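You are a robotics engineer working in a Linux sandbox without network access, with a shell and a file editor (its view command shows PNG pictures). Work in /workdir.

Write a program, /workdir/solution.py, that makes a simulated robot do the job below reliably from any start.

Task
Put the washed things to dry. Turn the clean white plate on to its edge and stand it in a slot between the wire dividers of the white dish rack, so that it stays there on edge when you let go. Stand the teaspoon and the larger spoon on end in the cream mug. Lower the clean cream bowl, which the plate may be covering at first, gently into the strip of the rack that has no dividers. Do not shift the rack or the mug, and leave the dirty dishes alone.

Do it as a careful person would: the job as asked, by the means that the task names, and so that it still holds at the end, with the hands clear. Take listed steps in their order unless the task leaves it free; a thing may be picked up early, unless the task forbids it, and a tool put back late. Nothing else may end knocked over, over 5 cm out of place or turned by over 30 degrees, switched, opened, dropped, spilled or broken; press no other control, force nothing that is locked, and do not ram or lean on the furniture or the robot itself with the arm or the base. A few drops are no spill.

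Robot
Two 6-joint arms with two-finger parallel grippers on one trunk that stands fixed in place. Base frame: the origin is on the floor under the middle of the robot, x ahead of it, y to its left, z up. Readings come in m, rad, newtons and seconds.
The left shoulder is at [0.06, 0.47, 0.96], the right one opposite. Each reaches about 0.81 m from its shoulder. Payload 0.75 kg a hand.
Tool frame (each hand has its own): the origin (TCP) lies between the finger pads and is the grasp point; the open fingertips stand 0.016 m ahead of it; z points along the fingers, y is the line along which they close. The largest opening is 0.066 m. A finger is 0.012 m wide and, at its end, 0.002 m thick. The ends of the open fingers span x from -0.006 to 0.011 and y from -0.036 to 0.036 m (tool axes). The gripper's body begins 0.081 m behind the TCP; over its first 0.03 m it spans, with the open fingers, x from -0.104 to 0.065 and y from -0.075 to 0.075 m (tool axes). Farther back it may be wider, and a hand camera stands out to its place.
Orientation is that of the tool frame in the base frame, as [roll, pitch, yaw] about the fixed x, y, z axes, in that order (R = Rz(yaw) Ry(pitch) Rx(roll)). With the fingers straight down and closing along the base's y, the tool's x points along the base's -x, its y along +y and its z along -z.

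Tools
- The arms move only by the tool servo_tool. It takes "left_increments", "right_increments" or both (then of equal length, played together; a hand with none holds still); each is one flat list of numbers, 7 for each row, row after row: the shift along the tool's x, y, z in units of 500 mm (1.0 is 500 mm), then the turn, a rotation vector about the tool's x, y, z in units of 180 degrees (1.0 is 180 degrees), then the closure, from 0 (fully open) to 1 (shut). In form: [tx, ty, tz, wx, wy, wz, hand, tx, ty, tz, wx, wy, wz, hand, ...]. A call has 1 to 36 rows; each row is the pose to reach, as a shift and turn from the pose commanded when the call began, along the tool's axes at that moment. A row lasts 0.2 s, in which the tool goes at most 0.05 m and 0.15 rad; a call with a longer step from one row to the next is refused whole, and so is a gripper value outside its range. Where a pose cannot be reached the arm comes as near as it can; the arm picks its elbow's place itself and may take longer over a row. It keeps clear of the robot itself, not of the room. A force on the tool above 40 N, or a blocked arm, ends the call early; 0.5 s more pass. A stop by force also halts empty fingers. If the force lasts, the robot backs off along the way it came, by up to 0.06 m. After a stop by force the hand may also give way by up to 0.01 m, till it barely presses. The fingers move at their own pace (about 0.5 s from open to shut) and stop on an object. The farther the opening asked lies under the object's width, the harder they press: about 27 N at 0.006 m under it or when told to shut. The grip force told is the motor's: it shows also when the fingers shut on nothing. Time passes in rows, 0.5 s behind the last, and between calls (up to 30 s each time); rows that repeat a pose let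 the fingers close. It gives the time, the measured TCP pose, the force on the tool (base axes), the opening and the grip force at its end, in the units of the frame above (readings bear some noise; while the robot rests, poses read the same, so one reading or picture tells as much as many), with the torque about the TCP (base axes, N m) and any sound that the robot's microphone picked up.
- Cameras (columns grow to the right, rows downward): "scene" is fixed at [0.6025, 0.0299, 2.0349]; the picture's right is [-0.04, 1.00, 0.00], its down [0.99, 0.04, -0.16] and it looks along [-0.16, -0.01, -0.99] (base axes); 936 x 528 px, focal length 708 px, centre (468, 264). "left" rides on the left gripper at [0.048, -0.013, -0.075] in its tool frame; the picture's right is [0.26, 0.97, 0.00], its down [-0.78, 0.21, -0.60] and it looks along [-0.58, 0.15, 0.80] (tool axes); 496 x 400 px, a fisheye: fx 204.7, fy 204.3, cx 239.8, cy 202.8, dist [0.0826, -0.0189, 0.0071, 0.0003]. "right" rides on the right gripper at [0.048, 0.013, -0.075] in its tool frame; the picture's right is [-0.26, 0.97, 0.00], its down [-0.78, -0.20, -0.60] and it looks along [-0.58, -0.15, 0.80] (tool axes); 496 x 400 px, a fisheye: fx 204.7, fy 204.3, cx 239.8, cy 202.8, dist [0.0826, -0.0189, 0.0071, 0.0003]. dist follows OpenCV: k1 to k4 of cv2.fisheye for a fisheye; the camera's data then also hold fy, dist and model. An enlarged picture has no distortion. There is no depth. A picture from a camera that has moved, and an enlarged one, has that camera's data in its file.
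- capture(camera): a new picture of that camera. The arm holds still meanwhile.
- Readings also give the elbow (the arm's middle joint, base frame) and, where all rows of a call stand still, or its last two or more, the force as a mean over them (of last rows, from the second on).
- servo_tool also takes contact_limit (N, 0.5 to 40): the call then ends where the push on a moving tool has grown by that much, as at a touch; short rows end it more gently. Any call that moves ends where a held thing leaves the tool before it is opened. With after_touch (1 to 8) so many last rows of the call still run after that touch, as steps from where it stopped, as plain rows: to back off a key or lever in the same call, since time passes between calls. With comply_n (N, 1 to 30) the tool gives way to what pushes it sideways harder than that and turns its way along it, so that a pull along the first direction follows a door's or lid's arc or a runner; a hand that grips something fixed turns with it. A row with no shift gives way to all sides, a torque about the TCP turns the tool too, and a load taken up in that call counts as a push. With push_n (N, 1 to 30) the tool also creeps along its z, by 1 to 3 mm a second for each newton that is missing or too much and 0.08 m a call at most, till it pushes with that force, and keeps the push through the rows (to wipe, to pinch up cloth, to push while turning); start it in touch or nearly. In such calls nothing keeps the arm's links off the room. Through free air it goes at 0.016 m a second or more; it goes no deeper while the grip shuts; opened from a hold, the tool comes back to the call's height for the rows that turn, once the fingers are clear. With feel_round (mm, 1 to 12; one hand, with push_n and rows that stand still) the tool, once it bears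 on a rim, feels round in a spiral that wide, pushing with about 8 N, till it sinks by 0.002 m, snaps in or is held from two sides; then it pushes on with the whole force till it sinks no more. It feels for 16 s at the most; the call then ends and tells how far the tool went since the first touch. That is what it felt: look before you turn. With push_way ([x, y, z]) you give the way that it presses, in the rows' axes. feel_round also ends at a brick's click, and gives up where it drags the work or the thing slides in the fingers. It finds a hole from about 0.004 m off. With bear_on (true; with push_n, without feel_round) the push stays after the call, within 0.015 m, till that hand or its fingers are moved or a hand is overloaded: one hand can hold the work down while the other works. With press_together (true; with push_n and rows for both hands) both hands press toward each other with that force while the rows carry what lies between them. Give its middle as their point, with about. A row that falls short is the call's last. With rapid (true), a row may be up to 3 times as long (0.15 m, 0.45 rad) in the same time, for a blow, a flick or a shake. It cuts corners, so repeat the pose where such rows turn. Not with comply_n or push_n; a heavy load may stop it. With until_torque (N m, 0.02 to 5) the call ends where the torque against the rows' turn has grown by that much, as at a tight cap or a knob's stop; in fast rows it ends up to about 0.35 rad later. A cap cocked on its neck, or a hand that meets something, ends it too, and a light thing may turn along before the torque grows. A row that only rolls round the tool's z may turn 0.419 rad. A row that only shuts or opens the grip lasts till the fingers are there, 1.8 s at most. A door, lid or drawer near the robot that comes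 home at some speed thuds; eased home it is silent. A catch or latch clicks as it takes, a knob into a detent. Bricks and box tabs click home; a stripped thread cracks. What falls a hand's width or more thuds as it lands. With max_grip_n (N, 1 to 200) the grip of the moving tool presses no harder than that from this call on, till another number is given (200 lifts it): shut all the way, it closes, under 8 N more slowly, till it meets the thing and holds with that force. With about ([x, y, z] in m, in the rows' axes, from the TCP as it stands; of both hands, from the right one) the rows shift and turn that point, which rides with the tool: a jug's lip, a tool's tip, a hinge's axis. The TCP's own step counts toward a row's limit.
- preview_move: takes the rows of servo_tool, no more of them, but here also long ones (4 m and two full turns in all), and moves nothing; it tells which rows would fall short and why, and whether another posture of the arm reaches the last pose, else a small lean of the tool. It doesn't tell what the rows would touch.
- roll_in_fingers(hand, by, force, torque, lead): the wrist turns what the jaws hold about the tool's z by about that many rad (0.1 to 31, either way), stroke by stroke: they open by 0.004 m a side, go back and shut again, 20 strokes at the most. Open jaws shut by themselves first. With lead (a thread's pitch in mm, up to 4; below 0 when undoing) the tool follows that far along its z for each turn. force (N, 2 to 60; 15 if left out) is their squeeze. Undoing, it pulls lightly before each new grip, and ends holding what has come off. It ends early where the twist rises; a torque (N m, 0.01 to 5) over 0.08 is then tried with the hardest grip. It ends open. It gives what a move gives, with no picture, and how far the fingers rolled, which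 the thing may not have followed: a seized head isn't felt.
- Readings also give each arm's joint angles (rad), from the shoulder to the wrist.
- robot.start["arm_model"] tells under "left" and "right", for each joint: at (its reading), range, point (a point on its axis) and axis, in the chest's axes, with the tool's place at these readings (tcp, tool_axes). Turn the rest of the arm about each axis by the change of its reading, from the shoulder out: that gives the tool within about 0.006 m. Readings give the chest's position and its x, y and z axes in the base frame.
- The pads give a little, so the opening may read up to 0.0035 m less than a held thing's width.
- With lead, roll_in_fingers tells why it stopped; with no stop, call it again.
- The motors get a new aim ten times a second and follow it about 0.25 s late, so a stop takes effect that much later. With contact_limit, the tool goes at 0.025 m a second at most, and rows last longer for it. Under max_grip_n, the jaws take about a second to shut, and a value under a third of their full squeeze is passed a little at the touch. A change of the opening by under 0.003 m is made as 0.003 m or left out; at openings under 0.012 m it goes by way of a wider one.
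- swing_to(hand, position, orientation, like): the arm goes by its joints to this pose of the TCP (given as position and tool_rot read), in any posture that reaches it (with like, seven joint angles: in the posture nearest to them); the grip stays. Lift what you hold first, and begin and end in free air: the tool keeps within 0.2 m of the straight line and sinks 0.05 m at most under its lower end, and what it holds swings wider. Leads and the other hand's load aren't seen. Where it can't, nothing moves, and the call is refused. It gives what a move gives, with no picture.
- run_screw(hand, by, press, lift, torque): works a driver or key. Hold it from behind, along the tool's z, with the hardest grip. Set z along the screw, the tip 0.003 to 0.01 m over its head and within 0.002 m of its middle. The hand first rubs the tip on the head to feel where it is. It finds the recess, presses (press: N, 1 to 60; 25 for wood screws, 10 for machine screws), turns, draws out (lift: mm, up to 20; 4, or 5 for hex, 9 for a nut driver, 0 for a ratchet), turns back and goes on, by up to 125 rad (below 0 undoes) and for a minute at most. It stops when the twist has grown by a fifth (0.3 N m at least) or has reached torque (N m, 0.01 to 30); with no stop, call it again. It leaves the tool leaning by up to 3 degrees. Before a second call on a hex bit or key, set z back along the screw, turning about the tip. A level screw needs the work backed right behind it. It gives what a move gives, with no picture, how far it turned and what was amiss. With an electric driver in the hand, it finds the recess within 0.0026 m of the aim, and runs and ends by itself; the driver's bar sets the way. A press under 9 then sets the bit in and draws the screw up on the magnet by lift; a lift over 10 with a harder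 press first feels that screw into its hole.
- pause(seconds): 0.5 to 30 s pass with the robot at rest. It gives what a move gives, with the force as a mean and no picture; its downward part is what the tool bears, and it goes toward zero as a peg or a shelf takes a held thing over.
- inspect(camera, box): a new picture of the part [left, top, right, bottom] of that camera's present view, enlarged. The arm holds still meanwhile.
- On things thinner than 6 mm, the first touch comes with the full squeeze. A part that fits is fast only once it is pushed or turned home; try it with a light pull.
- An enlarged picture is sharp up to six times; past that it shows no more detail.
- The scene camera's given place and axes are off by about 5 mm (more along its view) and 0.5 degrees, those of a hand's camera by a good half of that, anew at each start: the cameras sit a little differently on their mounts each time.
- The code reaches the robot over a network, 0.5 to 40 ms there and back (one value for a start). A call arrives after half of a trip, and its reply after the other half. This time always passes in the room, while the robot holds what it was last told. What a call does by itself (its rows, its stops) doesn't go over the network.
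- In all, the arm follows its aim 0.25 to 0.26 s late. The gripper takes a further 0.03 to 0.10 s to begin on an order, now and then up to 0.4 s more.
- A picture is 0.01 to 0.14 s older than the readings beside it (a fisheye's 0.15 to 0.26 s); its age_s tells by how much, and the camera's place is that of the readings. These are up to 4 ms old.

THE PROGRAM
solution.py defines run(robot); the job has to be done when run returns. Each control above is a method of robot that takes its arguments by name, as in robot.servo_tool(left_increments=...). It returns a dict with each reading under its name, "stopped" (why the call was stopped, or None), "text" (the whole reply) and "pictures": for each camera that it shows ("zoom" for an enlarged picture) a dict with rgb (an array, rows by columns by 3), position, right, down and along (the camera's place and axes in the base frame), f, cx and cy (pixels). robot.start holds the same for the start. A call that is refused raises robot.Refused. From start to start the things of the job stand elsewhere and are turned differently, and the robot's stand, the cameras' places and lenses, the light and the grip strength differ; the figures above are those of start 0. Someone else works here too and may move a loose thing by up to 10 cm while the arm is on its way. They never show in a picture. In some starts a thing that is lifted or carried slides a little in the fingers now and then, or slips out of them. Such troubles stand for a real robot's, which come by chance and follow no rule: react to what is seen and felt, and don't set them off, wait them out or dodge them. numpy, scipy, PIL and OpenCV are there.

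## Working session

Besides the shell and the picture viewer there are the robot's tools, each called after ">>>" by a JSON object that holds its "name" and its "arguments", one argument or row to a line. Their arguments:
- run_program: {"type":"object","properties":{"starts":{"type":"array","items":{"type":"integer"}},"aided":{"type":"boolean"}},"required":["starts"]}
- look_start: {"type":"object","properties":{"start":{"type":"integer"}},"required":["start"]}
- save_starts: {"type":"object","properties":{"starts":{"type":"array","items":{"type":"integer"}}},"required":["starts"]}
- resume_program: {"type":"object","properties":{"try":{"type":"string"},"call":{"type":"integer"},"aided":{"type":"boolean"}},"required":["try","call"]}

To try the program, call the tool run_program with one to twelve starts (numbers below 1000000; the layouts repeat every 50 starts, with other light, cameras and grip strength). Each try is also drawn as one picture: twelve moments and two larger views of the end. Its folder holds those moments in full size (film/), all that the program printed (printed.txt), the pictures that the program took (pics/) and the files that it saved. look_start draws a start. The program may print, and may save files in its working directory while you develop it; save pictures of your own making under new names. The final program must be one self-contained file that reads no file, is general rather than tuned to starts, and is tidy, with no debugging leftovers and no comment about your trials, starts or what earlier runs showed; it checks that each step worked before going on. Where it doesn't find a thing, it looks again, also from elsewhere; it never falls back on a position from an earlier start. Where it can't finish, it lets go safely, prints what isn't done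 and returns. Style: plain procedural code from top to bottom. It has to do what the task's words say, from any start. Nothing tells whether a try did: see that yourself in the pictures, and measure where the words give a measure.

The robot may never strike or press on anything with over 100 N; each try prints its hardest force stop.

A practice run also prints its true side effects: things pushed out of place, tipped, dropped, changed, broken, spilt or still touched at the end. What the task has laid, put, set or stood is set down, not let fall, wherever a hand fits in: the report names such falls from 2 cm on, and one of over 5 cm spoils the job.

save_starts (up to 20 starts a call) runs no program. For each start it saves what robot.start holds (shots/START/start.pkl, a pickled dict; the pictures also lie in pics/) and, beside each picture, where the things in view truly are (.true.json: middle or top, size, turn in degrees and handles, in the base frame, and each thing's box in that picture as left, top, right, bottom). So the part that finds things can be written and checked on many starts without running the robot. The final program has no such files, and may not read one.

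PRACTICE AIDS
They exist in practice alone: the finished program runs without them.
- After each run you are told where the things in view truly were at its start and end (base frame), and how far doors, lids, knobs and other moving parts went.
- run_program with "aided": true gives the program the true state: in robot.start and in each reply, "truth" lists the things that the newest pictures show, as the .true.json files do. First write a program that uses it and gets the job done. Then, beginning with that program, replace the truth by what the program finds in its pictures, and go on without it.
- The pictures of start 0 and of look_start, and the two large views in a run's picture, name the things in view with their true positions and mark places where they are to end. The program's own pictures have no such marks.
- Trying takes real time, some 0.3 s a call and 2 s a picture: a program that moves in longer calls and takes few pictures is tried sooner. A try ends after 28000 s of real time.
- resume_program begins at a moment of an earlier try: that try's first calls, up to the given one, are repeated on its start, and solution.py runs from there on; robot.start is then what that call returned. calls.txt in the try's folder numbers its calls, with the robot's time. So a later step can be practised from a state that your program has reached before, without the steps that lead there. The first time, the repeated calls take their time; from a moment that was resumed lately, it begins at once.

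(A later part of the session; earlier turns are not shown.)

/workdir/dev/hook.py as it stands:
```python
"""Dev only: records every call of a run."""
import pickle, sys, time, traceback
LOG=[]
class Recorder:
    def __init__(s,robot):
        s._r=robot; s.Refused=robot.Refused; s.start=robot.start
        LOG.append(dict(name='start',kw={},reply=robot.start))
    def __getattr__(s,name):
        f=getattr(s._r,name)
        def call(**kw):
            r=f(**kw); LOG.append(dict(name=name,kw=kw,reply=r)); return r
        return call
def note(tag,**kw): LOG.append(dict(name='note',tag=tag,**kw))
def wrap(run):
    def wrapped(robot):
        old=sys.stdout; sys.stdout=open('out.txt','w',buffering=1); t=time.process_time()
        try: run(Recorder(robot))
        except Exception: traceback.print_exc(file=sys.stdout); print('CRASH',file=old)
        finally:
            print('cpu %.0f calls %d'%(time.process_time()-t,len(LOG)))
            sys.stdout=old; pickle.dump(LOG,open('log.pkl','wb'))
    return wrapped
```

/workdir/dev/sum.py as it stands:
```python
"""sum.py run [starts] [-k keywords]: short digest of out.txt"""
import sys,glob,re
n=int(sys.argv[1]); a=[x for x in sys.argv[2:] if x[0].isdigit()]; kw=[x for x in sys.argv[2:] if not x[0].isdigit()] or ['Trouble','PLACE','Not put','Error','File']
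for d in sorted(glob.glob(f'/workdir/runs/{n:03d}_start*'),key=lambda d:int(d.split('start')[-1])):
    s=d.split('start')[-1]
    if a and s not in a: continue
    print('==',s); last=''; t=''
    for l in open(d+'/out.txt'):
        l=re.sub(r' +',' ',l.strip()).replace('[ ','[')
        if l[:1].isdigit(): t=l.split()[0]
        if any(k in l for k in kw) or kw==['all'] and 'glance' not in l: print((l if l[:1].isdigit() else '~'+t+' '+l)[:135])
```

```bash
cd /workdir && cat src/3_see.py src/4_find.py
```

```text
# ---------------------------------------------------------------------------------- pictures

def make_view(picture, pose=None):
    """A picture with its camera's pose, which by default is the one that the robot tells."""
    if pose is None:
        pose = shift(*picture["position"])
        axes = np.array([picture["right"], picture["down"], picture["along"]]).T
        pose[:3, :3] = Rotation.from_matrix(axes).as_matrix()
    return SimpleNamespace(picture=picture, image=picture["rgb"].astype(np.float32), pose=pose, fields={})


def project(view, points):
    """Pixels, as column + 1j * row, of points in the camera's frame."""
    lens = view.picture
    x, y, z = np.moveaxis(points.astype(np.float32), -1, 0)
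    if lens.get("model") == "fisheye":
        radius = np.hypot(x, y) + 1e-9
        angle = np.arctan2(radius, z)
        scale = angle / radius * np.polyval(np.r_[lens["dist"][::-1], 1].astype(np.float32), angle * angle)
    else:
        scale = 1 / np.maximum(z, 1e-3)
    pixels = lens["f"] * x * scale + lens["cx"] - 0.5
    return (pixels + 1j * (lens.get("fy", lens["f"]) * y * scale + lens["cy"] - 0.5)).astype(np.complex64)


def pixels_of(view, points):
    return project(view, carry(np.linalg.inv(view.pose), points))


def sample(image, pixels):
    return cv2.remap(image, pixels.real.copy(), pixels.imag.copy(), cv2.INTER_LINEAR)


def line_field(image, blur, wires):
    """Where edges, or bright wires, run: their direction at double angle, and what isn't dark."""
    smooth = cv2.GaussianBlur(image, (0, 0), blur)
    if wires:
        xx, yy, xy = (cv2.Sobel(smooth[..., 2], -1, *order) for order in ((2, 0), (0, 2), (1, 1)))
        lines = xx - yy + 2j * xy
        lines *= np.clip(-(xx + yy) / (abs(lines) + 1e-6) + 0.5, 0, 1)
    else:
        lines = -((cv2.Sobel(smooth, -1, 1, 0) + 1j * cv2.Sobel(smooth, -1, 0, 1)) ** 2).sum(-1)
        lines /= np.sqrt(abs(lines)) + 1e-6
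    grey = image.mean(-1)
    lit = cv2.dilate(np.uint8(grey > 0.4 * np.percentile(grey, 90)), np.ones((7, 7))) > 0
    lines *= lit / (abs(lines) + 2 * np.median(abs(lines[lit])) + 1e-6) if lit.any() else 0
    return np.dstack([lines.real, lines.imag, lit]).astype(np.float32)


def agreement(view, outline, poses, blur=1.0):
    """How well an outline at each of these poses lies on the picture's lines, from 0 to 1."""
    kind = blur, outline is OUTLINES["rack"][0]
    if kind not in view.fields:
        view.fields[kind] = line_field(view.image, *kind)
    to_camera = (np.linalg.inv(view.pose) @ poses).reshape(-1, 4, 4).astype(np.float32)
    ends = project(view, carry(to_camera, outline.reshape(-1, 3).astype(np.float32)))
    found = sample(view.fields[kind], (ends[:, ::2] + ends[:, 1::2]) / 2)
    way = (ends[:, 1::2] - ends[:, ::2]) ** 2
    match = (found[..., 0] * way.real + found[..., 1] * way.imag) / (abs(way) + 0.1)
    return match.sum(-1) / np.maximum(found[..., 2].sum(-1), 0.6 * len(outline))


def likeness(views, parts, blur, poses):
    """Agreement over several pictures, in which an outline's worst part counts most."""
    scores = np.mean([[agreement(view, part, poses, blur) for part in parts] for view in views], 0)
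    return (scores.mean(0) + scores.min(0)) / 2


def mark_bare_counter(world, view):
    """Notes for each pixel how much it looks like bare counter. Rack and mug count as not bare."""
    grey = cv2.GaussianBlur(view.image, (0, 0), 0.6).mean(-1)
    usual = np.log(np.median(grey[grey >= 0.4 * np.percentile(grey, 90)]) + 12)
    local = np.log(cv2.medianBlur(np.uint8(grey), 61) + np.float32(12))
    odd = abs(np.log(grey + 12) - np.where(abs(local - usual) < 0.3, local, usual))
    view.bare = excess(1 - 2 * odd).astype(np.float32)
    for name in {"rack", "mug"} & set(world.things):
        points = carry(np.linalg.inv(view.pose) @ world.things[name], BALLS[name][:, :3])
        pixels = project(view, points[points[:, Z] > 0.02])
        if len(pixels):
            hull = cv2.convexHull(np.int32(np.clip(np.c_[pixels.real, pixels.imag], -1e4, 1e4)))
            cv2.fillConvexPoly(view.bare, hull, 0)
    view.roomy = cv2.blur(view.bare, (15, 15))


def spoon_likeness(view, name, poses):
    """How well a spoon lying at each of these poses explains the edges and the gap in the counter."""
    pixels = pixels_of(view, carry(poses.reshape(-1, 4, 4), PROBES[name].reshape(-1, 3)))
    bare = sample(view.bare, pixels).reshape(-1, 7, 24)
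    thirds = bare[:, :4].reshape(-1, 4, 3, 8)
    handle = thirds[:, ::3].mean(-1).min(1) - thirds[:, 1:3].min(1).mean(-1)
    bowl = np.sort(bare[:, 6])[:, 12:].mean(-1) - bare[:, 4:6].mean(-1).max(1)
    contrast = np.c_[handle, bowl, bowl]
    return (contrast.mean(1) + contrast.min(1)) / 4 + likeness([view], OUTLINES[name], 1.0, poses) / 2


def fit(score, poses_for, spread, tries=600, rounds=40):
    """The best scoring pose of those that parameters within the spread give, and its score."""
    spread = np.array(spread)

    def cost(choice):
        return 0.03 * ((choice.T / spread) ** 2).mean(-1) - score(poses_for(choice))

    pose = poses_for(search(cost, -spread, spread, tries, rounds)[0])
    return pose, score(pose)[0]


def scan(view, name, height, middle, reach):
    """The likeliest level poses of a thing within reach of a point, along x and along y."""
    step = 0.004 if name == "rack" else 0.003
    count, border = int(2 * reach / step), int(length(np.vstack(OUTLINES[name])[..., :2]).max() / step) + 4
    offsets = step * np.arange(-border, count + border) - reach
    xs, ys = np.meshgrid(middle[X] + offsets, middle[Y] + offsets, indexing="ij")

    @cache
    def layer(z):
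        pixels = pixels_of(view, np.dstack([xs, ys, np.full_like(xs, height + z)]))
        if name in SPOON_SCALE:
            return sample(cv2.GaussianBlur(view.bare, (0, 0), 1), pixels)
        field = line_field(sample(cv2.GaussianBlur(view.image, (0, 0), 0.8), pixels), 0.8, name == "rack")
        return field[..., 0] + 1j * field[..., 1]

    def mean_at(points, weights):
        cells = np.round(points[:, :2] / step).astype(int) + border
        return sum((layer(round(z / 0.006) * 0.006)[i:i + count, j:j + count] * weight).real
                   for (i, j), z, weight in zip(cells, points[:, Z], weights)) / len(points)

    def score_at(yaw):
        if name in SPOON_SCALE:
            bare = [mean_at(row[::2], np.ones(12, np.float32)) for row in carry(turn(Z, yaw), PROBES[name])]
            handle = np.minimum(bare[0], bare[3]) - (bare[1] + bare[2]) / 2
            bowl = 0.3 + 0.6 * bare[6] - (bare[4] + bare[5]) / 2
            return (handle + bowl) / 2 + np.minimum(handle, bowl)
        outline = OUTLINES[name][0]
        level = carry(turn(Z, yaw), outline[abs(outline[:, 1, Z] - outline[:, 0, Z]) < 0.003][::2])
        way = level[:, 1] - level[:, 0]
        return mean_at(level.mean(1), np.exp(-2j * np.arctan2(way[:, X], way[:, Y])).astype(np.complex64))

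    yaws = np.arange(0, 360, {"rack": 2, "teaspoon": 4, "spoon": 3}.get(name, 360)) * DEG
    scores = np.array([score_at(yaw) for yaw in yaws])
    best = scores.max(0)
    peaks = np.argwhere((best == cv2.dilate(best, np.ones((5, 5)))) & (best > 0))
    peaks = peaks[np.argsort(-best[tuple(peaks.T)])[:8 if name in SPOON_SCALE else 4]]
    return [shift(*middle[:2] + step * peak - reach, height) @ turn(Z, yaws[scores[:, peak[0], peak[1]].argmax()])
            for peak in peaks]


# ---------------------------------------------------------------------------------- finding

# The heights at which a thing's frame is looked for, and the score from which it counts as seen.
HEIGHTS = {"plate": (COUNTER + 0.082, COUNTER + 0.02), "bowl": (COUNTER + 0.068,)}
SEEN = {"plate": 0.55, "bowl": 0.48, "mug": 0.45, "teaspoon": 0.34, "spoon": 0.37}
# Where a hand's camera looks at its side of the counter: ahead, outward and its two slants.
STATIONS = [(-0.1, 0.35, 0.25, 0), (-0.06, 0.35, 0.4, 0.45), (0.02, 0.35, 0.25, 0), (-0.06, 0.33, 0.4, -0.4),
            (-0.1, 0.5, 0.3, 0), (0.04, 0.48, 0.25, 0.2), (0.02, 0.28, 0.15, -0.2)]


def calibrate_mount(arm, picture):
    """Where the hand's camera sits on the tool, from the outline of the open fingertips."""
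    flip = [1, -arm.outward, 1]
    near = [(.012, .042, -.002), (.0086, .033, .016), (-.0018, .033, .016), (-.0024, .0325, -.009)]
    far = [(.012, -.0419, -.0045), (.0083, -.033, .016), (-.0019, -.033, .016), (-.0066, -.0337, -.002)]
    tips = np.vstack([strokes(pair, 0.002) for tip in (near, far) for pair in zip(tip, tip[1:])]) * flip
    view = make_view(picture)
    view.image = 40 * np.log(view.image + 10)
    view.pose = np.linalg.inv(arm.read) @ view.pose
    view.pose[:3, 3] = np.array([0.0482, 0.0128, -0.0747]) * flip
    offset, _ = fit(partial(likeness, [view], [tips], 0.8), lambda step: shift(*step), [0.008, 0.008, 0.012], 6000)
    return np.linalg.inv(offset) @ view.pose


def enlarge(robot, camera, pose, points):
    """An enlarged view of what lies between these points, from a camera whose pose may be given."""
    whole = make_view(robot.start["pictures"][camera], pose)
    pixels = pixels_of(whole, points)
    size = np.array(whole.image.shape[1::-1])
    low = np.clip([pixels.real.min(), pixels.imag.min()], 0, size - 60)
    high = np.clip([pixels.real.max(), pixels.imag.max()], low + 60, size)
    reply = robot.inspect(camera=camera, box=[int(edge) for edge in (*low, *high)])
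    return make_view(reply["pictures"]["zoom"], pose)


def snapshot(arm):
    return make_view(arm.robot.capture(camera=arm.side)["pictures"][arm.side], true_pose(arm) @ arm.mount)


def close_up(arm, centre, radius):
    """A view through the hand's camera, enlarged round a point."""
    points = centre + radius * np.vstack([np.eye(3), -np.eye(3)])
    return enlarge(arm.robot, arm.side, true_pose(arm) @ arm.mount, points)


def settled(rack):
    """The rack's pose as seen from afar, set right by the fact that it stands on the counter.

    It stands level, or with a foot or two over the counter's edge and at most one foot in the air.
    """
    if length(rack[Z, :2]) < 1.7 * DEG:
        return shift(*rack[:2, 3], COUNTER) @ turn(Z, np.arctan2(rack[Y, X], rack[X, X]))
    return shift(z=COUNTER - np.sort(carry(rack, RACK_FEET)[:, Z])[-2]) @ rack


def find_rack(world):
    """Looks for the rack with the scene camera, first between the arms and then all round."""
    def fit_near(guess, view, blur, reach):
        return fit(partial(likeness, [view], OUTLINES["rack"], blur), lambda step: nudge(guess, step.T),
                   [reach] * 3 + [4 * reach] * 3, 4000, 100)

    for reach in (0.3, 0.45):
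        corners = np.array([(0.45 + x, y, z) for x in (-reach, reach) for y in (-0.1 - reach, 0.1 + reach)
                            for z in (COUNTER, COUNTER + 0.13)])
        view = enlarge(world.robot, "scene", None, corners)
        pose, score = max((fit_near(guess, view, 2, 0.03) for guess in scan(view, "rack", COUNTER, corners.mean(0), reach)),
                          key=lambda found: found[1], default=(None, 0))
        if score > 0.3:
            view = enlarge(world.robot, "scene", None, carry(pose, 1.1 * BALLS["rack"][:, :3]))
            world.things["rack"] = settled(fit_near(pose, view, 1.5, 0.012)[0])
            return
        for arm in world.arms:
            stand_by(world, arm)
    raise Trouble("the rack is not to be seen")


def stand_by(world, arm):
    """Takes a hand up and out of the way, to its own side."""
    look_over(world, arm, world.middle + [-0.04, 0.42 * arm.outward, 0], 0.4, (0.25, 0))


def glance(world, arm, reach=0.018, swing=0.045):
    """The hand camera's whole view. If that shows the rack, the arm's readings are corrected by it."""
    view, hand, rack = snapshot(arm), true_pose(arm), world.things["rack"]
    seen, score = fit(partial(likeness, [view], OUTLINES["rack"], 1.5),
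                      lambda step: hand @ np.linalg.inv(nudge(hand, step.T)) @ rack,
                      [reach] * 3 + [swing] * 3, 12000, 100)
    view.shows_rack = score > (0.25 if arm.holds in HEIGHTS else 0.4)  # A held dish hides much of it.
    if view.shows_rack:
        learn_error(arm, rack @ np.linalg.inv(seen) @ hand)
        view.pose = true_pose(arm) @ arm.mount
    return view


def orient(world, arm):
    """Finds the error of an arm's readings from a view of the whole rack."""
    for ahead, outward in ((-0.05, 0.08), (-0.08, 0.14), (-0.02, 0.11)):
        look_over(world, arm, world.things["rack"][:3, 3] + [ahead, outward * arm.outward, 0.03], 0.4, (0.25, 0))
        if glance(world, arm, 0.028, 0.12).shows_rack:
            return stand_by(world, arm)
    raise Trouble(f"the {arm.side} camera does not show the rack")


def refine(score, name, guess, reach):
    """The best scoring pose near a guess, at the same tilt, and its score."""
    spread = [reach, reach, 0.005 if name in HEIGHTS else 1e-4, 8 * reach if name in SPOON_SCALE else 1e-4]
    return fit(score, lambda step: shift(*step[:3]) @ guess @ turn(Z, step[3]), spread, int(5e6 * reach ** 2), 25)


def locate_dish(views, name, guess):
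    """The pose near a guess, at whatever tilt, on which several views agree best, and its score."""
    return fit(partial(likeness, views, OUTLINES[name], 3),
               lambda step: shift(*step[:3]) @ guess @ turn(X, step[3]) @ turn(Y, step[4]),
               [0.03, 0.03, 0.025, 0.45, 0.45], 20000, 100)


def recognise(world, views, name, middle, unsure):
    """The pose of a thing on which two of the views agree best, or None. It mustn't lie in sure things."""
    def is_free(pose):
        return crowding(world, world.arms[0], pose, BALLS[name], -0.001, ("counter", "room", *unsure)) == 0

    for view in views:
        mark_bare_counter(world, view)
    scores = [partial(spoon_likeness, view, name) if name in SPOON_SCALE else
              partial(likeness, [view], OUTLINES[name], 1.2) for view in views]
    guesses = [refine(score, name, guess, 0.008) for view, score in zip(views, scores)
               for height in HEIGHTS.get(name, [COUNTER]) for guess in scan(view, name, height, middle, 0.3)]
    guesses.sort(key=lambda guess: -guess[1])
    best, least = None, SEEN[name]
    for pose, value in guesses:
        if value > least and is_free(pose):
            fits = [refine(score, name, pose, 0.008) for score in scores]
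            value = np.sort([value for _, value in fits])[-2:].mean()
            if value > least:
                best, least, best_fits = pose, value, fits
    if best is None and name in HEIGHTS:
        askew = [locate_dish(views, name, pose) for pose, _ in guesses[:6]]
        return max((found for found in askew if found[1] > 0.35 and is_free(found[0])),
                   key=lambda found: found[1], default=[None])[0]
    if best is not None and name == "mug":
        spins = turn(Z, np.arange(0, 360, 3) * DEG)
        votes = sum(value * agreement(view, MUG_HANDLE, pose @ spins) for view, (pose, value) in zip(views, best_fits))
        return best @ spins[votes.argmax()]
    return best


def find(world, arm, name):
    """Looks for a thing, and for its neighbours, from ever more places."""
    names = ("plate", "bowl") if name in HEIGHTS else ("mug", "spoon", "teaspoon")
    names = [other for other in names if other == name or other not in (*world.placed, arm.holds)]
    views = world.survey = []
    for ahead, outward, *slant in STATIONS:
        target = world.middle + [ahead, outward * arm.outward, 0.01]
        look_over(world, arm, target, 0.4, (slant[0], -arm.outward * slant[1]))
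        glance(world, arm)
        views.append(close_up(arm, target + [0.04, 0, 0], 0.21))
        if len(views) in (3, 5, 7):
            unsure = {*names, *world.placed}
            for other in names:
                pose = recognise(world, views, other, world.middle + [0, 0.4 * arm.outward, 0], unsure)
                if pose is not None:
                    world.things[other] = pose
                    unsure.remove(other)
            if name not in unsure and "mug" not in unsure:
                if name in HEIGHTS:
                    world.left_limit = world.things[name][Y, 3] + 0.19
                return
    raise Trouble(f"the {name if name in unsure else 'mug'} is not to be seen")


def sight(world, view, name, reach):
    """Tells if a view from nearby shows a thing within reach of where it was, and notes where exactly."""
    pose, score = refine(partial(likeness, [view], OUTLINES[name], 1.0), name, world.things[name], reach)
    if score < (0.5 + 14 * reach) * SEEN[name]:  # A wider search finds better chance matches.
        return False
    world.things[name] = pose
    return True


def measure_grip(arm, helper):
    """Finds how the held thing has slid or twisted between the pads.

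    The helper's camera sees it before and after a short lift; the difference hides the background.
    """
    name, start = arm.holds, true_pose(arm)
    centre = (start @ arm.grip)[:3, 3] + [0, 0, 0.01]
    views = [close_up(helper, centre, 0.14)]
    slide(arm, shift(z=0.03) @ start)
    views.append(close_up(helper, centre, 0.14))
    hand = true_pose(arm)
    views[0].image = views[1].image = views[1].image - views[0].image + 128
    views[0].pose = hand @ np.linalg.inv(start) @ views[0].pose
    if name != "plate":
        views.append(close_up(arm, (hand @ arm.grip)[:3, 3], 0.1))
    spread = {"plate": [1e-4, 1e-4, 0.012, 1e-3, 0.8, 1e-3], "bowl": [0.01, 0.002, 0.012, 0.25, 0.5, 0.05]}
    seen, score = fit(partial(likeness, views, OUTLINES[name], 3 if name == "plate" else 1.5),
                      lambda step: hand @ nudge(np.eye(4), step.T) @ arm.grip,
                      spread.get(name, [0.02, 0.003, 0.01, 0.05, 0.7, 0.08]), 12000, 80)
    if score > 0.22:
        arm.grip = np.linalg.inv(hand) @ seen
```

```bash
cd /workdir && cat src/5_job.py dev/diag.py
```

```text
# ---------------------------------------------------------------------------------- the job

def helper_of(world, arm):
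    return world.arms[arm is world.arms[0]]


def pinches(arm):
    return arm.opening == 0 and 0.0008 < arm.width < 0.016


def shortfall(arm, goal):
    return goal[:3, 3] - true_pose(arm)[:3, 3]


def pick(world, arm, name, may_detour):
    """Takes a thing and lifts it. Gives the spot on which it has to be laid first, if any."""
    for _ in range(3):
        (choice, spot), expected = plan_grip(world, arm, name, may_detour), world.things[name]
        arm.opening = WIDEST
        travel(world, arm, way_to_grip(name, expected, choice)[0])
        if not sight(world, glance(world, arm), name, 0.018):
            raise Trouble(f"the {name} is not where it was")
        if length(difference(world.things[name], expected)[:3]) < 0.012:
            break
    arm.retreat = true_pose(arm)
    set_grip(arm, OPENING[name])
    slide(arm, way_to_grip(name, world.things[name], choice)[1])
    if not sight(world, snapshot(arm), name, 0.008):
        raise Trouble(f"the {name} has been moved")
    way = way_to_grip(name, world.things[name], choice)
    if name in SPOON_SCALE:
        creep(arm, [way[2] @ shift(z=-0.012), way[2], shift(z=-0.008) @ way[2]], 2, 14)
    else:
        creep(arm, [way[2] @ shift(z=-0.015), way[2]], 4, 4)
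    if length(shortfall(arm, way[2])) > 0.014:
        raise Trouble(f"the hand was held up on its way to the {name}")
    set_grip(arm, 0)
    if not pinches(arm):
        raise Trouble(f"the fingers did not get the {name}")
    arm.holds, arm.grip, arm.retreat = name, np.linalg.inv(grip_on(name, choice)), way[4]
    creep(arm, way[3:4], 7)
    slide(arm, way[4])
    arm.retreat = None
    return spot


def watch(world, helper, centre):
    """Brings the free hand's camera to bear on a point, from its own side."""
    look_over(world, helper, centre, 0.5, (0.3, -helper.outward))
    glance(world, helper)


def line_up(world, arm, name):
    """Brings the held thing over its place, checks how it hangs, and gives the way down."""
    helper = helper_of(world, arm)
    if name in SPOON_SCALE:
        look_over(world, arm, world.things["mug"][:3, 3] + [0, 0, 0.095], 0.26, (0.5, 0))
        if not sight(world, glance(world, arm), "mug", 0.018):
            find(world, arm, "mug")
    for _ in range(3):
        choice, cost = choose(partial(rest_cost, world, arm, name, arm.grip), REST_RANGE[name])
        if cost > 0.1:
            raise Trouble(f"there is no room to put the {name} in")
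        way = way_to_rest(world, name, choice)
        travel(world, arm, way[0] @ np.linalg.inv(arm.grip))
        watch(world, helper, way[0][:3, 3])
        if not glance(world, arm).shows_rack and name not in SPOON_SCALE:
            stand_by(world, helper)
            stand_by(world, arm)
            find_rack(world)
            raise Trouble("the rack was not seen in its place")
        measure_grip(arm, helper)
        if rest_cost(world, arm, name, arm.grip, choice) < cost + 0.006:
            break
        stand_by(world, helper)
    return way


def let_go(world, arm):
    """Opens the fingers round what has been set down, and draws them back."""
    name, hand = arm.holds, true_pose(arm)
    way = shift(z=[0.035, 0.07]) @ hand if name == "bowl" else hand @ shift(z=[-0.035, -0.07])
    arm.holds, arm.retreat, world.things[name] = None, way[1], hand @ arm.grip
    set_grip(arm, OPENING[name])
    creep(arm, way[:1], 7)
    slide(arm, way[1], 0.012)
    arm.retreat = None


def put(world, arm, name):
    """Sets the held thing down in its place."""
    tools = line_up(world, arm, name) @ np.linalg.inv(arm.grip)
    arm.retreat = tools[0]
    beyond = [] if name in SPOON_SCALE else [shift(z=-0.006) @ tools[-1]]
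    creep(arm, [*tools, *beyond], 4, 15)
    if length(shortfall(arm, tools[-1])) > 0.018:
        raise Trouble(f"the {name} did not go right down")
    let_go(world, arm)


def is_in_place(world, arm, name):
    """Looks at a thing that has been set down, with both hands' cameras."""
    helper, expected = helper_of(world, arm), world.things[name]
    centre = expected[:3, 3] if name in HEIGHTS else world.things["mug"][:3, 3] + [0, 0, 0.1]
    look_over(world, arm, centre, 0.33, (0.3, -0.5 * arm.outward))
    watch(world, helper, centre)
    glance(world, arm)
    views = [close_up(camera, centre, 0.12) for camera in (arm, helper)]
    if name in SPOON_SCALE:
        return stands_in_mug(world, views, name)
    pose, score = locate_dish(views, name, expected)
    if score < 0.2:
        return False
    world.things[name] = pose
    inside = np.linalg.inv(world.things["rack"]) @ pose
    across, along, height = inside[:3, 3]
    if name == "plate":
        return abs(inside[Y, Z]) > 0.9 and height < 0.14 and DIVIDERS[0] - 0.01 < along < DIVIDERS[-1] + 0.01
    return inside[Z, Z] > 0.9 and height < 0.11 and across < -0.05


def stands_in_mug(world, views, name):
    """Tells if the views show a spoon's handle leaning on the mug's rim, and notes its pose."""
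    mug = world.things["mug"]
    for view in views:
        seen, _ = refine(partial(likeness, [view], OUTLINES["mug"], 1.2), "mug", mug, 0.018)
        view.pose = mug @ np.linalg.inv(seen) @ view.pose

    def leaning(step):
        spin, skew, lean, roll, rise = step
        on_rim = mug @ turn(Z, spin) @ shift(0.031, 0, 0.095) @ turn(Z, skew)
        return on_rim @ shift(-0.087 * np.tan(0.5 + lean), 0, rise - 0.085) @ on_end(name, 0.5 + lean, roll)

    handle = OUTLINES[name][0]
    pose, score = fit(partial(likeness, views, [handle[handle[:, 0, X] < -0.01]], 2), leaning,
                      [4, 0.6, 0.25, 2.5, 0.012], 40000, 100)
    if score > 0.25:
        world.things[name] = pose
    return score > 0.25


def back_off(world, arm, name):
    """After trouble, takes the hand back out."""
    if not (arm.holds and pinches(arm)):
        arm.holds = None
        set_grip(arm, OPENING[name])
    if arm.retreat is not None:
        goal, arm.retreat = arm.retreat, None
        slide(arm, goal, 0.012)


def set_down(world, arm, spot):
    """Lays the held thing on a spot of the counter, or back where it was taken from."""
    tool = spot @ np.linalg.inv(arm.grip)
    travel(world, arm, shift(z=0.07) @ tool)
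    arm.retreat = shift(z=0.07) @ tool
    creep(arm, [shift(z=0.02) @ tool, shift(z=-0.004) @ tool], 3, 10)
    let_go(world, arm)


def attempt(step, *arguments):
    """Runs a step and gives what it gives, or None after trouble."""
    try:
        return step(*arguments)
    except Trouble as trouble:
        print("Trouble:", trouble)
        return None


def move_to_place(world, arm, name, again):
    """One go at a thing, from wherever the last one ended. Tells if the thing is in its place."""
    stand_by(world, helper_of(world, arm))
    if not arm.holds:
        if again or name not in world.things:
            find(world, arm, name)
        spot = pick(world, arm, name, True)
        if spot is not None:
            set_down(world, arm, spot)
            pick(world, arm, name, False)
    put(world, arm, name)
    return is_in_place(world, arm, name)


def put_to_dry(world, arm, name):
    """Has several goes at a thing. If none works, the thing is put back."""
    for go in range(8):
        if arm.holds not in (None, name):
            return
        if attempt(move_to_place, world, arm, name, go > 0):
            world.placed.append(name)
            return
        attempt(back_off, world, arm, name)
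    for _ in range(2):
        if arm.holds:
            attempt(set_down, world, arm, world.things[name])
            attempt(back_off, world, arm, name)


def make_arm(robot, side, outward):
    arm = SimpleNamespace(robot=robot, side=side, outward=outward, shoulder=np.array([0.06, 0.47 * outward, 0.96]),
                          error=NO_ERROR, opening=WIDEST, holds=None, grip=None, retreat=None)
    take_reading(arm, robot.start)
    arm.aim, arm.mount = arm.read, calibrate_mount(arm, robot.start["pictures"][side])
    return arm


def get_bearings(world):
    find_rack(world)
    world.middle = np.r_[world.things["rack"][:2, 3], COUNTER]
    for arm in world.arms:
        orient(world, arm)
    return True


def run(robot):
    left, right = make_arm(robot, "left", 1), make_arm(robot, "right", -1)
    world = SimpleNamespace(robot=robot, arms=[left, right], things={}, placed=[], survey=[],
                            middle=np.array([0.42, 0, COUNTER]), left_limit=0.58)
    steps = [(left, "plate"), (right, "teaspoon"), (right, "spoon"), (left, "bowl")]
    if any(attempt(get_bearings, world) for _ in range(2)):
        for arm, name in steps:
            put_to_dry(world, arm, name)
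    for arm in world.arms:
        attempt(stand_by, world, arm)
    undone = [name for _, name in steps if name not in world.placed]
    print("Not put to dry: " + ", ".join(undone) if undone else "All four things are put to dry.")


# ---- dev wrapper
import sys; sys.path.insert(0,'/workdir/dev')
import hook, logs
np.set_printoptions(suppress=True,linewidth=200)
W=[]; NM={'plate':'side plate','bowl':'cereal bowl'}
def _chain(n=3):
    f=sys._getframe(2); out=[]
    while f and len(out)<n:
        k=f.f_code.co_name
        if k not in('g','attempt','<listcomp>','<genexpr>','<lambda>') and k[0]!='_': out.append(k)
        f=f.f_back
    return '<'.join(out)
def _wrap(name,after=None,before=None):
    f=globals()[name]
    def g(*a,**k):
        b=before(*a) if before else None; r=f(*a,**k)
        if after: after(r,b,*a)
        return r
    globals()[name]=g
def _t(): return '%d'%(len(hook.LOG))
def _pic(arm):
    hook.note(_chain(4).split('<',0)[0],read=arm.read,hand=true_pose(arm),error=arm.error.copy(),mount=arm.mount,holds=arm.holds,grip=arm.grip,things=dict(W[0].things)); return hook.LOG[-1]
def _truth(name):
    for e in hook.LOG[::-1][:12]:
        t=logs.named(e.get('reply',{}).get('truth')).get(NM.get(name,name))
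        if t: return t
def _fix():
    for e in hook.LOG[::-1]:
        s=logs.named(e.get('reply',{}).get('truth')).get('strip')
        if s:
            r=W[0].things['rack']; return shift(*s['top'][:2],.9)@turn(Z,(s['yaw']+90)*DEG)@shift(.083)@np.linalg.inv(shift(*r[:2,3],.9)@turn(Z,np.arctan2(r[1,0],r[0,0])))
def _err(name,P):
    t=_truth(name); F=_fix()
    if not t or F is None or 'centre' not in t: return ''
    c=(F@P@{'plate':shift(z=-.01),'bowl':shift(z=-.034),'spoon':shift(z=.009),'teaspoon':shift(z=.007),'mug':shift(.019,0,.0475)}[name])[:3,3]
    return 'err %s'%((c-t['centre'])*1000).round().astype(int)
SC=[0]
_wrap('fit',lambda r,b,*a:SC.__setitem__(0,r[1]))
_wrap('find_rack',lambda r,b,w:print(_t(),'rack %.2f'%SC[0],w.things['rack'][:3,3].round(3),(w.things['rack'][2,:2]/DEG).round(1)),lambda w:W.append(w))
def _g(r,b,w,arm,*a):
    b['hand0']=b['hand']; b['hand']=true_pose(arm); d=difference(b['hand'],b['hand0']); b['score']=SC[0]
    print(_t(),'  glance',arm.side[0],b['tag'].split('<')[0],'%.2f'%SC[0],*(['%.0fmm %.1fdeg'%(length(d[:3])*1000,length(d[3:])/DEG)] if r.shows_rack else []))
_wrap('glance',_g,lambda w,arm,*a:_pic(arm))
_snapshot=snapshot
def snapshot(arm):
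    if _chain(1)!='glance': _pic(arm)
    return _snapshot(arm)
_wrap('close_up',None,lambda arm,*a:_pic(arm))
_refine=refine; RF=[]
def refine(v,n,g,r):
    o=_refine(v,n,g,r); RF.append(o); return o
def _rec(P,b,w,views,name,mid,uns):
    near=lambda p:P is not None and length(difference(p,P)[:2])<.02 and (name not in SPOON_SCALE or abs(difference(p,P)[5])<.3)
    print(_t(),' recognise',name,len(views),'best %.2f other %.2f'%(max([s for p,s in RF if near(p)]+[0]),max([s for p,s in RF if not near(p)]+[0])),*([P[:3,3].round(3),'tilt %.0f'%(np.arccos(min(1,P[2,2]))/DEG),_err(name,P)] if P is not None else ['NONE']),*(['askew %.2f'%max(LD)] if LD else []))
LD=[]; _wrap('locate_dish',lambda r,*a:LD.append(r[1]))
_wrap('recognise',_rec,lambda *a:(RF.clear(),LD.clear()))
_wrap('sight',lambda r,b,w,v,n,_:print(_t(),' sight',n,'%.2f'%RF[-1][1],r,(difference(w.things[n],b)[:3]*1000).round(),'%.0fdeg'%(length(difference(w.things[n],b)[3:])/DEG),_err(n,w.things[n])),lambda w,v,n,_:w.things[n])
_wrap('choose',lambda r,b,cost,*rg:print(_t(),'choose %.3f'%r[1],r[0].round(2)))
def _m(r,b,arm,v):
    d=difference(arm.grip@np.linalg.inv(b),np.eye(4)); print(_t(),' grip',arm.holds,'%.2f'%SC[0],(d[:3]*1000).round(),(d[3:]/DEG).round(),_err(arm.holds,true_pose(arm)@arm.grip))
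_wrap('measure_grip',_m,lambda arm,v:arm.grip)
_wrap('shortfall',lambda r,b,*a:print(_t(),' short',_chain(1),(r*1000).round(),'w',a[0].width))
def _p(r,b,w,arm,n):
    t=_truth(n) or {}; print(_t(),'IN PLACE' if r else 'NOT IN PLACE',n,'%.2f'%SC[0],_err(n,w.things[n]),'true',t.get('centre'),t.get('tilt'))
_wrap('is_in_place',_p)
_take=take_reading
def take_reading(arm,reply):
    _take(arm,reply)
    if arm.holds and hook.LOG[-1]['name']=='servo_tool': hook.LOG[-1]['held']=(arm.holds,true_pose(arm),arm.grip,_chain(5))
_main=run
def _run(robot):
    try: _main(robot)
    finally: hook.note('fix',fix=_fix())
run=hook.wrap(_run)
```

```bash
cd /workdir && python3 dev/sum.py 22 6 all | sed -n 1,80p; python3 dev/show.py 22 6 191,194,196,324,327,329
```

```text
== 6
3 rack 0.78 [0.442 0.015 0.9 ] [0. 0.]
31 recognise plate 3 best 0.79 other 0.30 [0.504 0.394 0.985] tilt 0 err [-3 4 3]
31 recognise bowl 3 best 0.00 other 0.27 NONE askew 0.35
31 choose 0.006 [0.23 0.34 0.17 0. -0.49 4.04 1.01 0.21 0. 0.23]
36 sight plate 0.76 True [6. -4. -4.] 0deg err [3 0 -1]
40 sight plate 0.77 True [2. -0. -0.] 0deg err [5 0 -1]
49 short pick [-0. -0. -1.] w 0.0361
59 choose 0.007 [3.96 1.01 0.21 0. 0.73]
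~59 Trouble: the left arm found no clear route
60 choose 0.007 [4.26 1.01 0.21 0. 0.93]
74 grip plate 0.57 [-0. -0. -5.] [0. 2. -0.] err [-1 -3 0]
102 short put [2. 2. -0.] w 0.0037
122 IN PLACE plate 0.38 err [0 2 -1] true [0.387, -0.032, 1.023] 90
142 recognise mug 3 best 0.71 other 0.33 [0.524 -0.365 0.9 ] tilt 0 err [0 -1 1]
142 recognise spoon 3 best 0.49 other 0.42 [0.364 -0.338 0.9 ] tilt 0 err [4 -2 0]
142 recognise teaspoon 3 best 0.60 other 0.47 [0.378 -0.428 0.9 ] tilt 0 err [1 -1 0]
142 choose 0.003 [-0.03 0.06 0.07 -0. -1. 0.21 1.16 -0.07 0.01 -0.13]
146 sight teaspoon 0.49 True [-3. 1. 0.] 0deg err [-2 0 0]
150 sight teaspoon 0.43 True [-0. 1. -0.] 0deg err [-2 1 0]
167 short pick [-0. 1. -0.] w 0.022
181 sight mug 0.54 True [2. -0. 0.] 0deg err [2 -1 1]
181 choose 0.002 [0.21 1.23 -0.06 0.01 1. ]
197 grip teaspoon 0.31 [18. 1. 6.] [3. -40. -5.] err [-5 -8 19]
199 choose 0.142 [0.59 0.49 -0.26 0.03 0.72]
~199 Trouble: there is no room to put the teaspoon in
205 sight mug 0.54 True [-1. -0. 0.] 0deg err [1 -1 1]
205 choose 0.142 [0.59 -0.68 -0.26 0.03 0.46]
~205 Trouble: there is no room to put the teaspoon in
209 sight mug 0.55 True [-0. 0. -0.] 0deg err [0 -1 1]
209 choose 0.142 [0.59 -0.68 -0.26 0.03 0.53]
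~209 Trouble: there is no room to put the teaspoon in
213 sight mug 0.55 True [-0. -0. 0.] 0deg err [0 -1 1]
213 choose 0.142 [0.59 -0.68 -0.26 0.03 0.46]
~213 Trouble: there is no room to put the teaspoon in
217 sight mug 0.54 True [0. 0. 0.] 0deg err [0 -1 1]
217 choose 0.142 [0.59 -0.68 -0.26 0.03 -0.67]
~217 Trouble: there is no room to put the teaspoon in
221 sight mug 0.55 True [1. -0. -0.] 0deg err [1 -1 1]
221 choose 0.142 [0.59 -0.68 -0.26 0.03 -0.19]
~221 Trouble: there is no room to put the teaspoon in
225 sight mug 0.55 True [-0. -0. 0.] 0deg err [0 -2 1]
225 choose 0.142 [0.59 0.49 -0.26 0.03 -0.1 ]
~225 Trouble: there is no room to put the teaspoon in
229 sight mug 0.54 True [-0. 1. -0.] 0deg err [0 -1 1]
229 choose 0.142 [0.59 0.49 -0.26 0.03 -0.01]
~229 Trouble: there is no room to put the teaspoon in
272 choose 0.001 [-0.02 0.04 -0.02 -0. -0.61 0.42 -0.23 -0.2 0. 0.99]
276 sight spoon 0.43 True [-11. 5. -0.] 0deg err [-7 3 0]
280 sight spoon 0.48 True [5. 1. 0.] 0deg err [-2 3 0]
300 short pick [0. -0. -0.] w 0.0264
315 sight mug 0.45 True [-0. -0. 0.] 0deg err [0 -1 1]
315 choose 0.001 [0.42 1.97 0.61 0. 0.99]
330 grip spoon 0.50 [-11. -3. -5.] [-0. -40. 1.] err [-14 -22 -3]
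332 choose 0.163 [0.42 1.37 0.03 0.02 -0.33]
~332 Trouble: there is no room to put the spoon in
337 sight mug 0.42 True [1. 0. 0.] 0deg err [1 -1 1]
337 choose 0.163 [0.42 1.17 0.03 0.02 -0.95]
~337 Trouble: there is no room to put the spoon in
341 sight mug 0.42 True [-1. -0. 0.] 0deg err [0 -1 1]
341 choose 0.163 [0.42 1.17 0.03 0.02 0.69]
~341 Trouble: there is no room to put the spoon in
345 sight mug 0.43 True [0. 0. 0.] 0deg err [1 -1 1]
345 choose 0.163 [0.42 1.17 0.03 0.02 0.69]
~345 Trouble: there is no room to put the spoon in
349 sight mug 0.44 True [0. 0. 0.] 0deg err [1 -1 1]
349 choose 0.163 [0.42 1.17 0.03 0.02 0.12]
~349 Trouble: there is no room to put the spoon in
353 sight mug 0.43 True [0. -0. 0.] 0deg err [1 -1 1]
353 choose 0.163 [0.42 1.17 0.03 0.02 0.28]
~353 Trouble: there is no room to put the spoon in
357 sight mug 0.43 True [-1. -0. 0.] 0deg err [0 -1 1]
357 choose 0.163 [0.42 1.17 0.03 0.02 0.6 ]
~357 Trouble: there is no room to put the spoon in
361 sight mug 0.42 True [-0. 0. -0.] 0deg err [0 -1 1]
361 choose 0.163 [0.42 1.17 0.03 0.02 -0.63]
~361 Trouble: there is no room to put the spoon in
421 recognise bowl 3 best 0.69 other 0.29 [0.505 0.381 0.972] tilt 0 err [-5 1 4]
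421 choose 0.015 [0.24 0.3 0.41 0. 0.68 0.37 2.88 0. 0. -0.96]
425 sight bowl 0.59 True [1. -2. -1.] 0deg err [-4 0 3]
```

View /workdir/view/a.png

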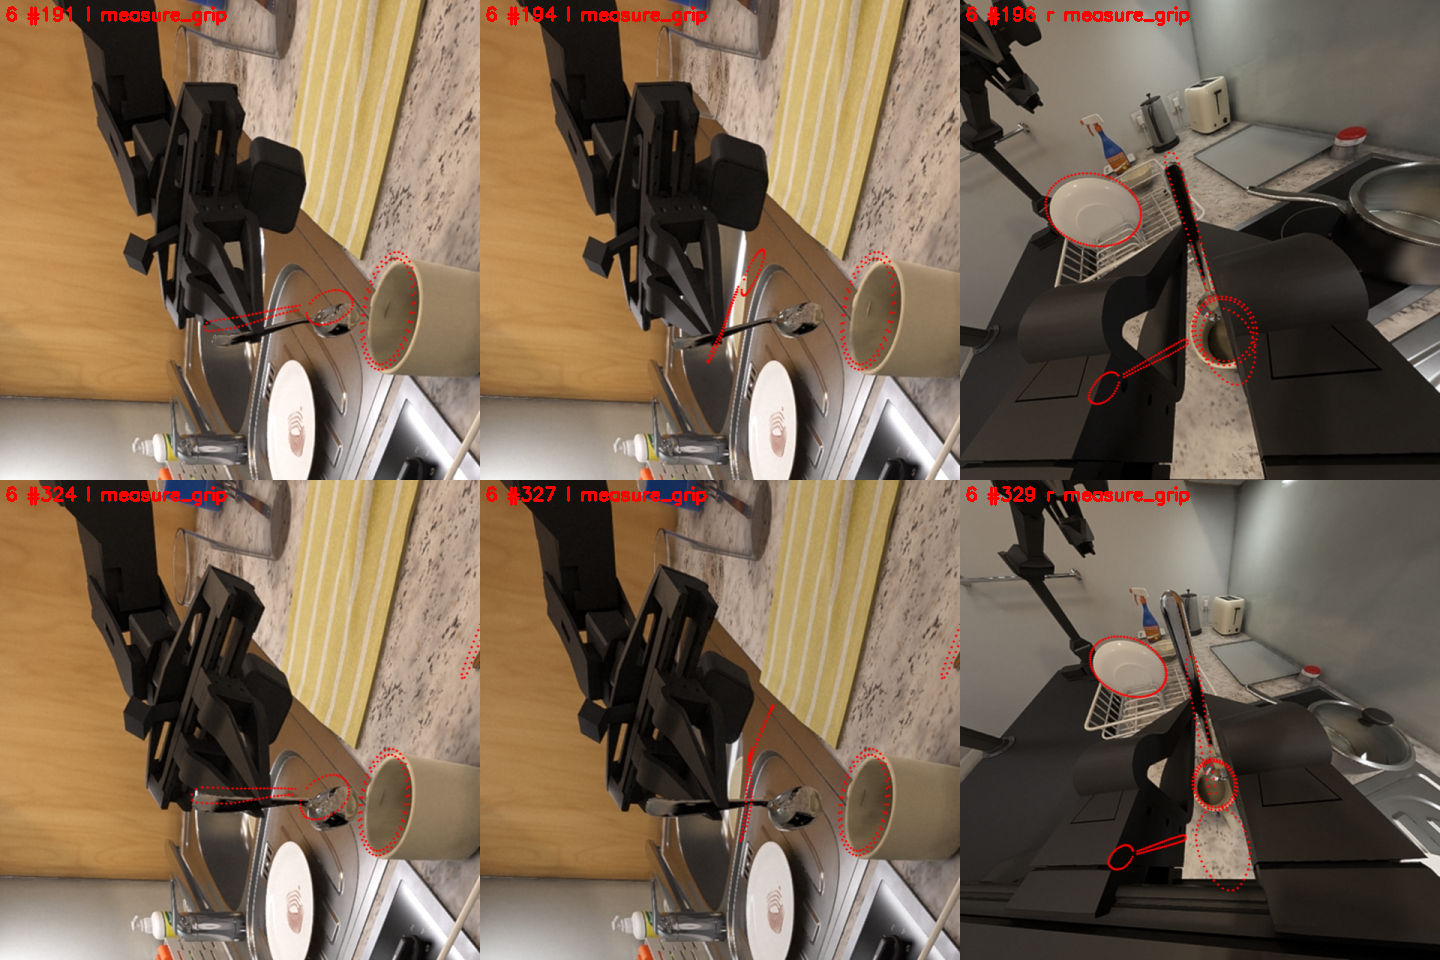

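```bash
cd /workdir && grep -n "glance" runs/022_start6/out.txt | sed -n 1,60p; cat dev/show.py; cat dev/sum.py
```

```text
2:7   glance l orient 0.65 12mm 1.8deg
3:12   glance r orient 0.79 9mm 3.3deg
4:17   glance l find 0.64 4mm 0.2deg
5:23   glance l find 0.57 6mm 0.8deg
6:29   glance l find 0.54 4mm 1.0deg
10:36   glance l pick 0.50 12mm 1.3deg
17:67   glance r watch 0.59 2mm 1.1deg
18:69   glance l line_up 0.63 6mm 0.9deg
21:116   glance r watch 0.54 2mm 0.4deg
22:118   glance l is_in_place 0.60 4mm 0.7deg
24:128   glance r find 0.47 4mm 0.6deg
25:134   glance r find 0.42 6mm 0.4deg
26:140   glance r find 0.54 3mm 1.2deg
31:146   glance r pick 0.21
35:181   glance r line_up 0.21
38:188   glance l watch 0.65 6mm 1.0deg
39:190   glance r line_up 0.36
43:205   glance r line_up 0.21
47:209   glance r line_up 0.21
51:213   glance r line_up 0.21
55:217   glance r line_up 0.21
59:221   glance r line_up 0.21
63:225   glance r line_up 0.22
67:229   glance r line_up 0.22
72:276   glance r pick 0.23
76:315   glance r line_up 0.22
79:321   glance l watch 0.62 4mm 0.6deg
80:323   glance r line_up 0.39
84:337   glance r line_up 0.20
88:341   glance r line_up 0.20
92:345   glance r line_up 0.20
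96:349   glance r line_up 0.21
100:353   glance r line_up 0.21
104:357   glance r line_up 0.21
108:361   glance r line_up 0.21
112:407   glance l find 0.55 3mm 1.4deg
113:413   glance l find 0.43 7mm 0.8deg
114:419   glance l find 0.49 1mm 0.3deg
117:425   glance l pick 0.12
122:456   glance r watch 0.56 4mm 1.1deg
123:458   glance l line_up 0.38 4mm 1.3deg
126:526   glance r watch 0.53 2mm 0.9deg
127:528   glance l is_in_place 0.40
"""show.py run start i1,i2,.. | tag [-raw]: the logged pictures with believed outlines (held thing: as believed next)"""
import sys; sys.path.insert(0,'/workdir/dev')
from t_hand import *
def views(L):
    for p in pictures(L):
        n=p['note']
        if p['cam']=='scene' or 'mount' not in n: continue
        p['view']=make_view(p['pic'],n['hand']@n['mount']); yield p
if __name__=='__main__':
    ims=[];lab=[]; W=640
    for s in sys.argv[2].split(','):
      L=load(int(sys.argv[1]),int(s)); sel=sys.argv[3].split(',')
      for p in views(L):
        if not any((t==str(p['i'])) if t.isdigit() else t in p['tag'] for t in sel): continue
        n=p['note']; v=p['view']; k=W/max(v.image.shape[:2]); im=cv2.resize(v.picture['rgb'][:,:,::-1].copy(),None,fx=k,fy=k,interpolation=cv2.INTER_CUBIC); th=dict(n['things'])
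        nx=next((e for e in L[p['i']:] if e['name']=='note' and 'things' in e and not e['tag'].startswith(p['tag'][:8])),n); th=dict(nx['things']) if '-next' in sys.argv else th
        h=[e for e in L[:p['i']] if 'held' in e][-1:]; g=next((e for e in L[p['i']:] if 'held' in e),None)
        if h and g and 'line_up' in p['tag']:
            o=[e for e in L[:p['i']] if e['name']=='note' and e.get('holds')][-1]; th[g['held'][0]]=o['hand']@g['held'][2]
        if '-raw' not in sys.argv:
          for nm,pose in th.items():
            if nm!='rack' or '-rack' in sys.argv: draw(v,OUTLINES[nm],pose,im,k)
        ims.append(im); lab.append('%s #%d %s %s'%(s,p['i'],p['cam'][0],p['tag'].split('<')[0]))
    ims=ims[:9]; mont(ims,'/workdir/view/a.png',min(3,len(ims)) if len(ims)!=4 else 2,1 if len(ims)<5 else .75,lab)
"""sum.py run [starts] [-k keywords]: short digest of out.txt"""
import sys,glob,re
n=int(sys.argv[1]); a=[x for x in sys.argv[2:] if x[0].isdigit()]; kw=[x for x in sys.argv[2:] if not x[0].isdigit()] or ['Trouble','PLACE','Not put','Error','File']
for d in sorted(glob.glob(f'/workdir/runs/{n:03d}_start*'),key=lambda d:int(d.split('start')[-1])):
    s=d.split('start')[-1]
    if a and s not in a: continue
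    print('==',s); last=''; t=''
    for l in open(d+'/out.txt'):
        l=re.sub(r' +',' ',l.strip()).replace('[ ','[')
        if l[:1].isdigit(): t=l.split()[0]
        if any(k in l for k in kw) or kw==['all'] and 'glance' not in l: print((l if l[:1].isdigit() else '~'+t+' '+l)[:135])
```

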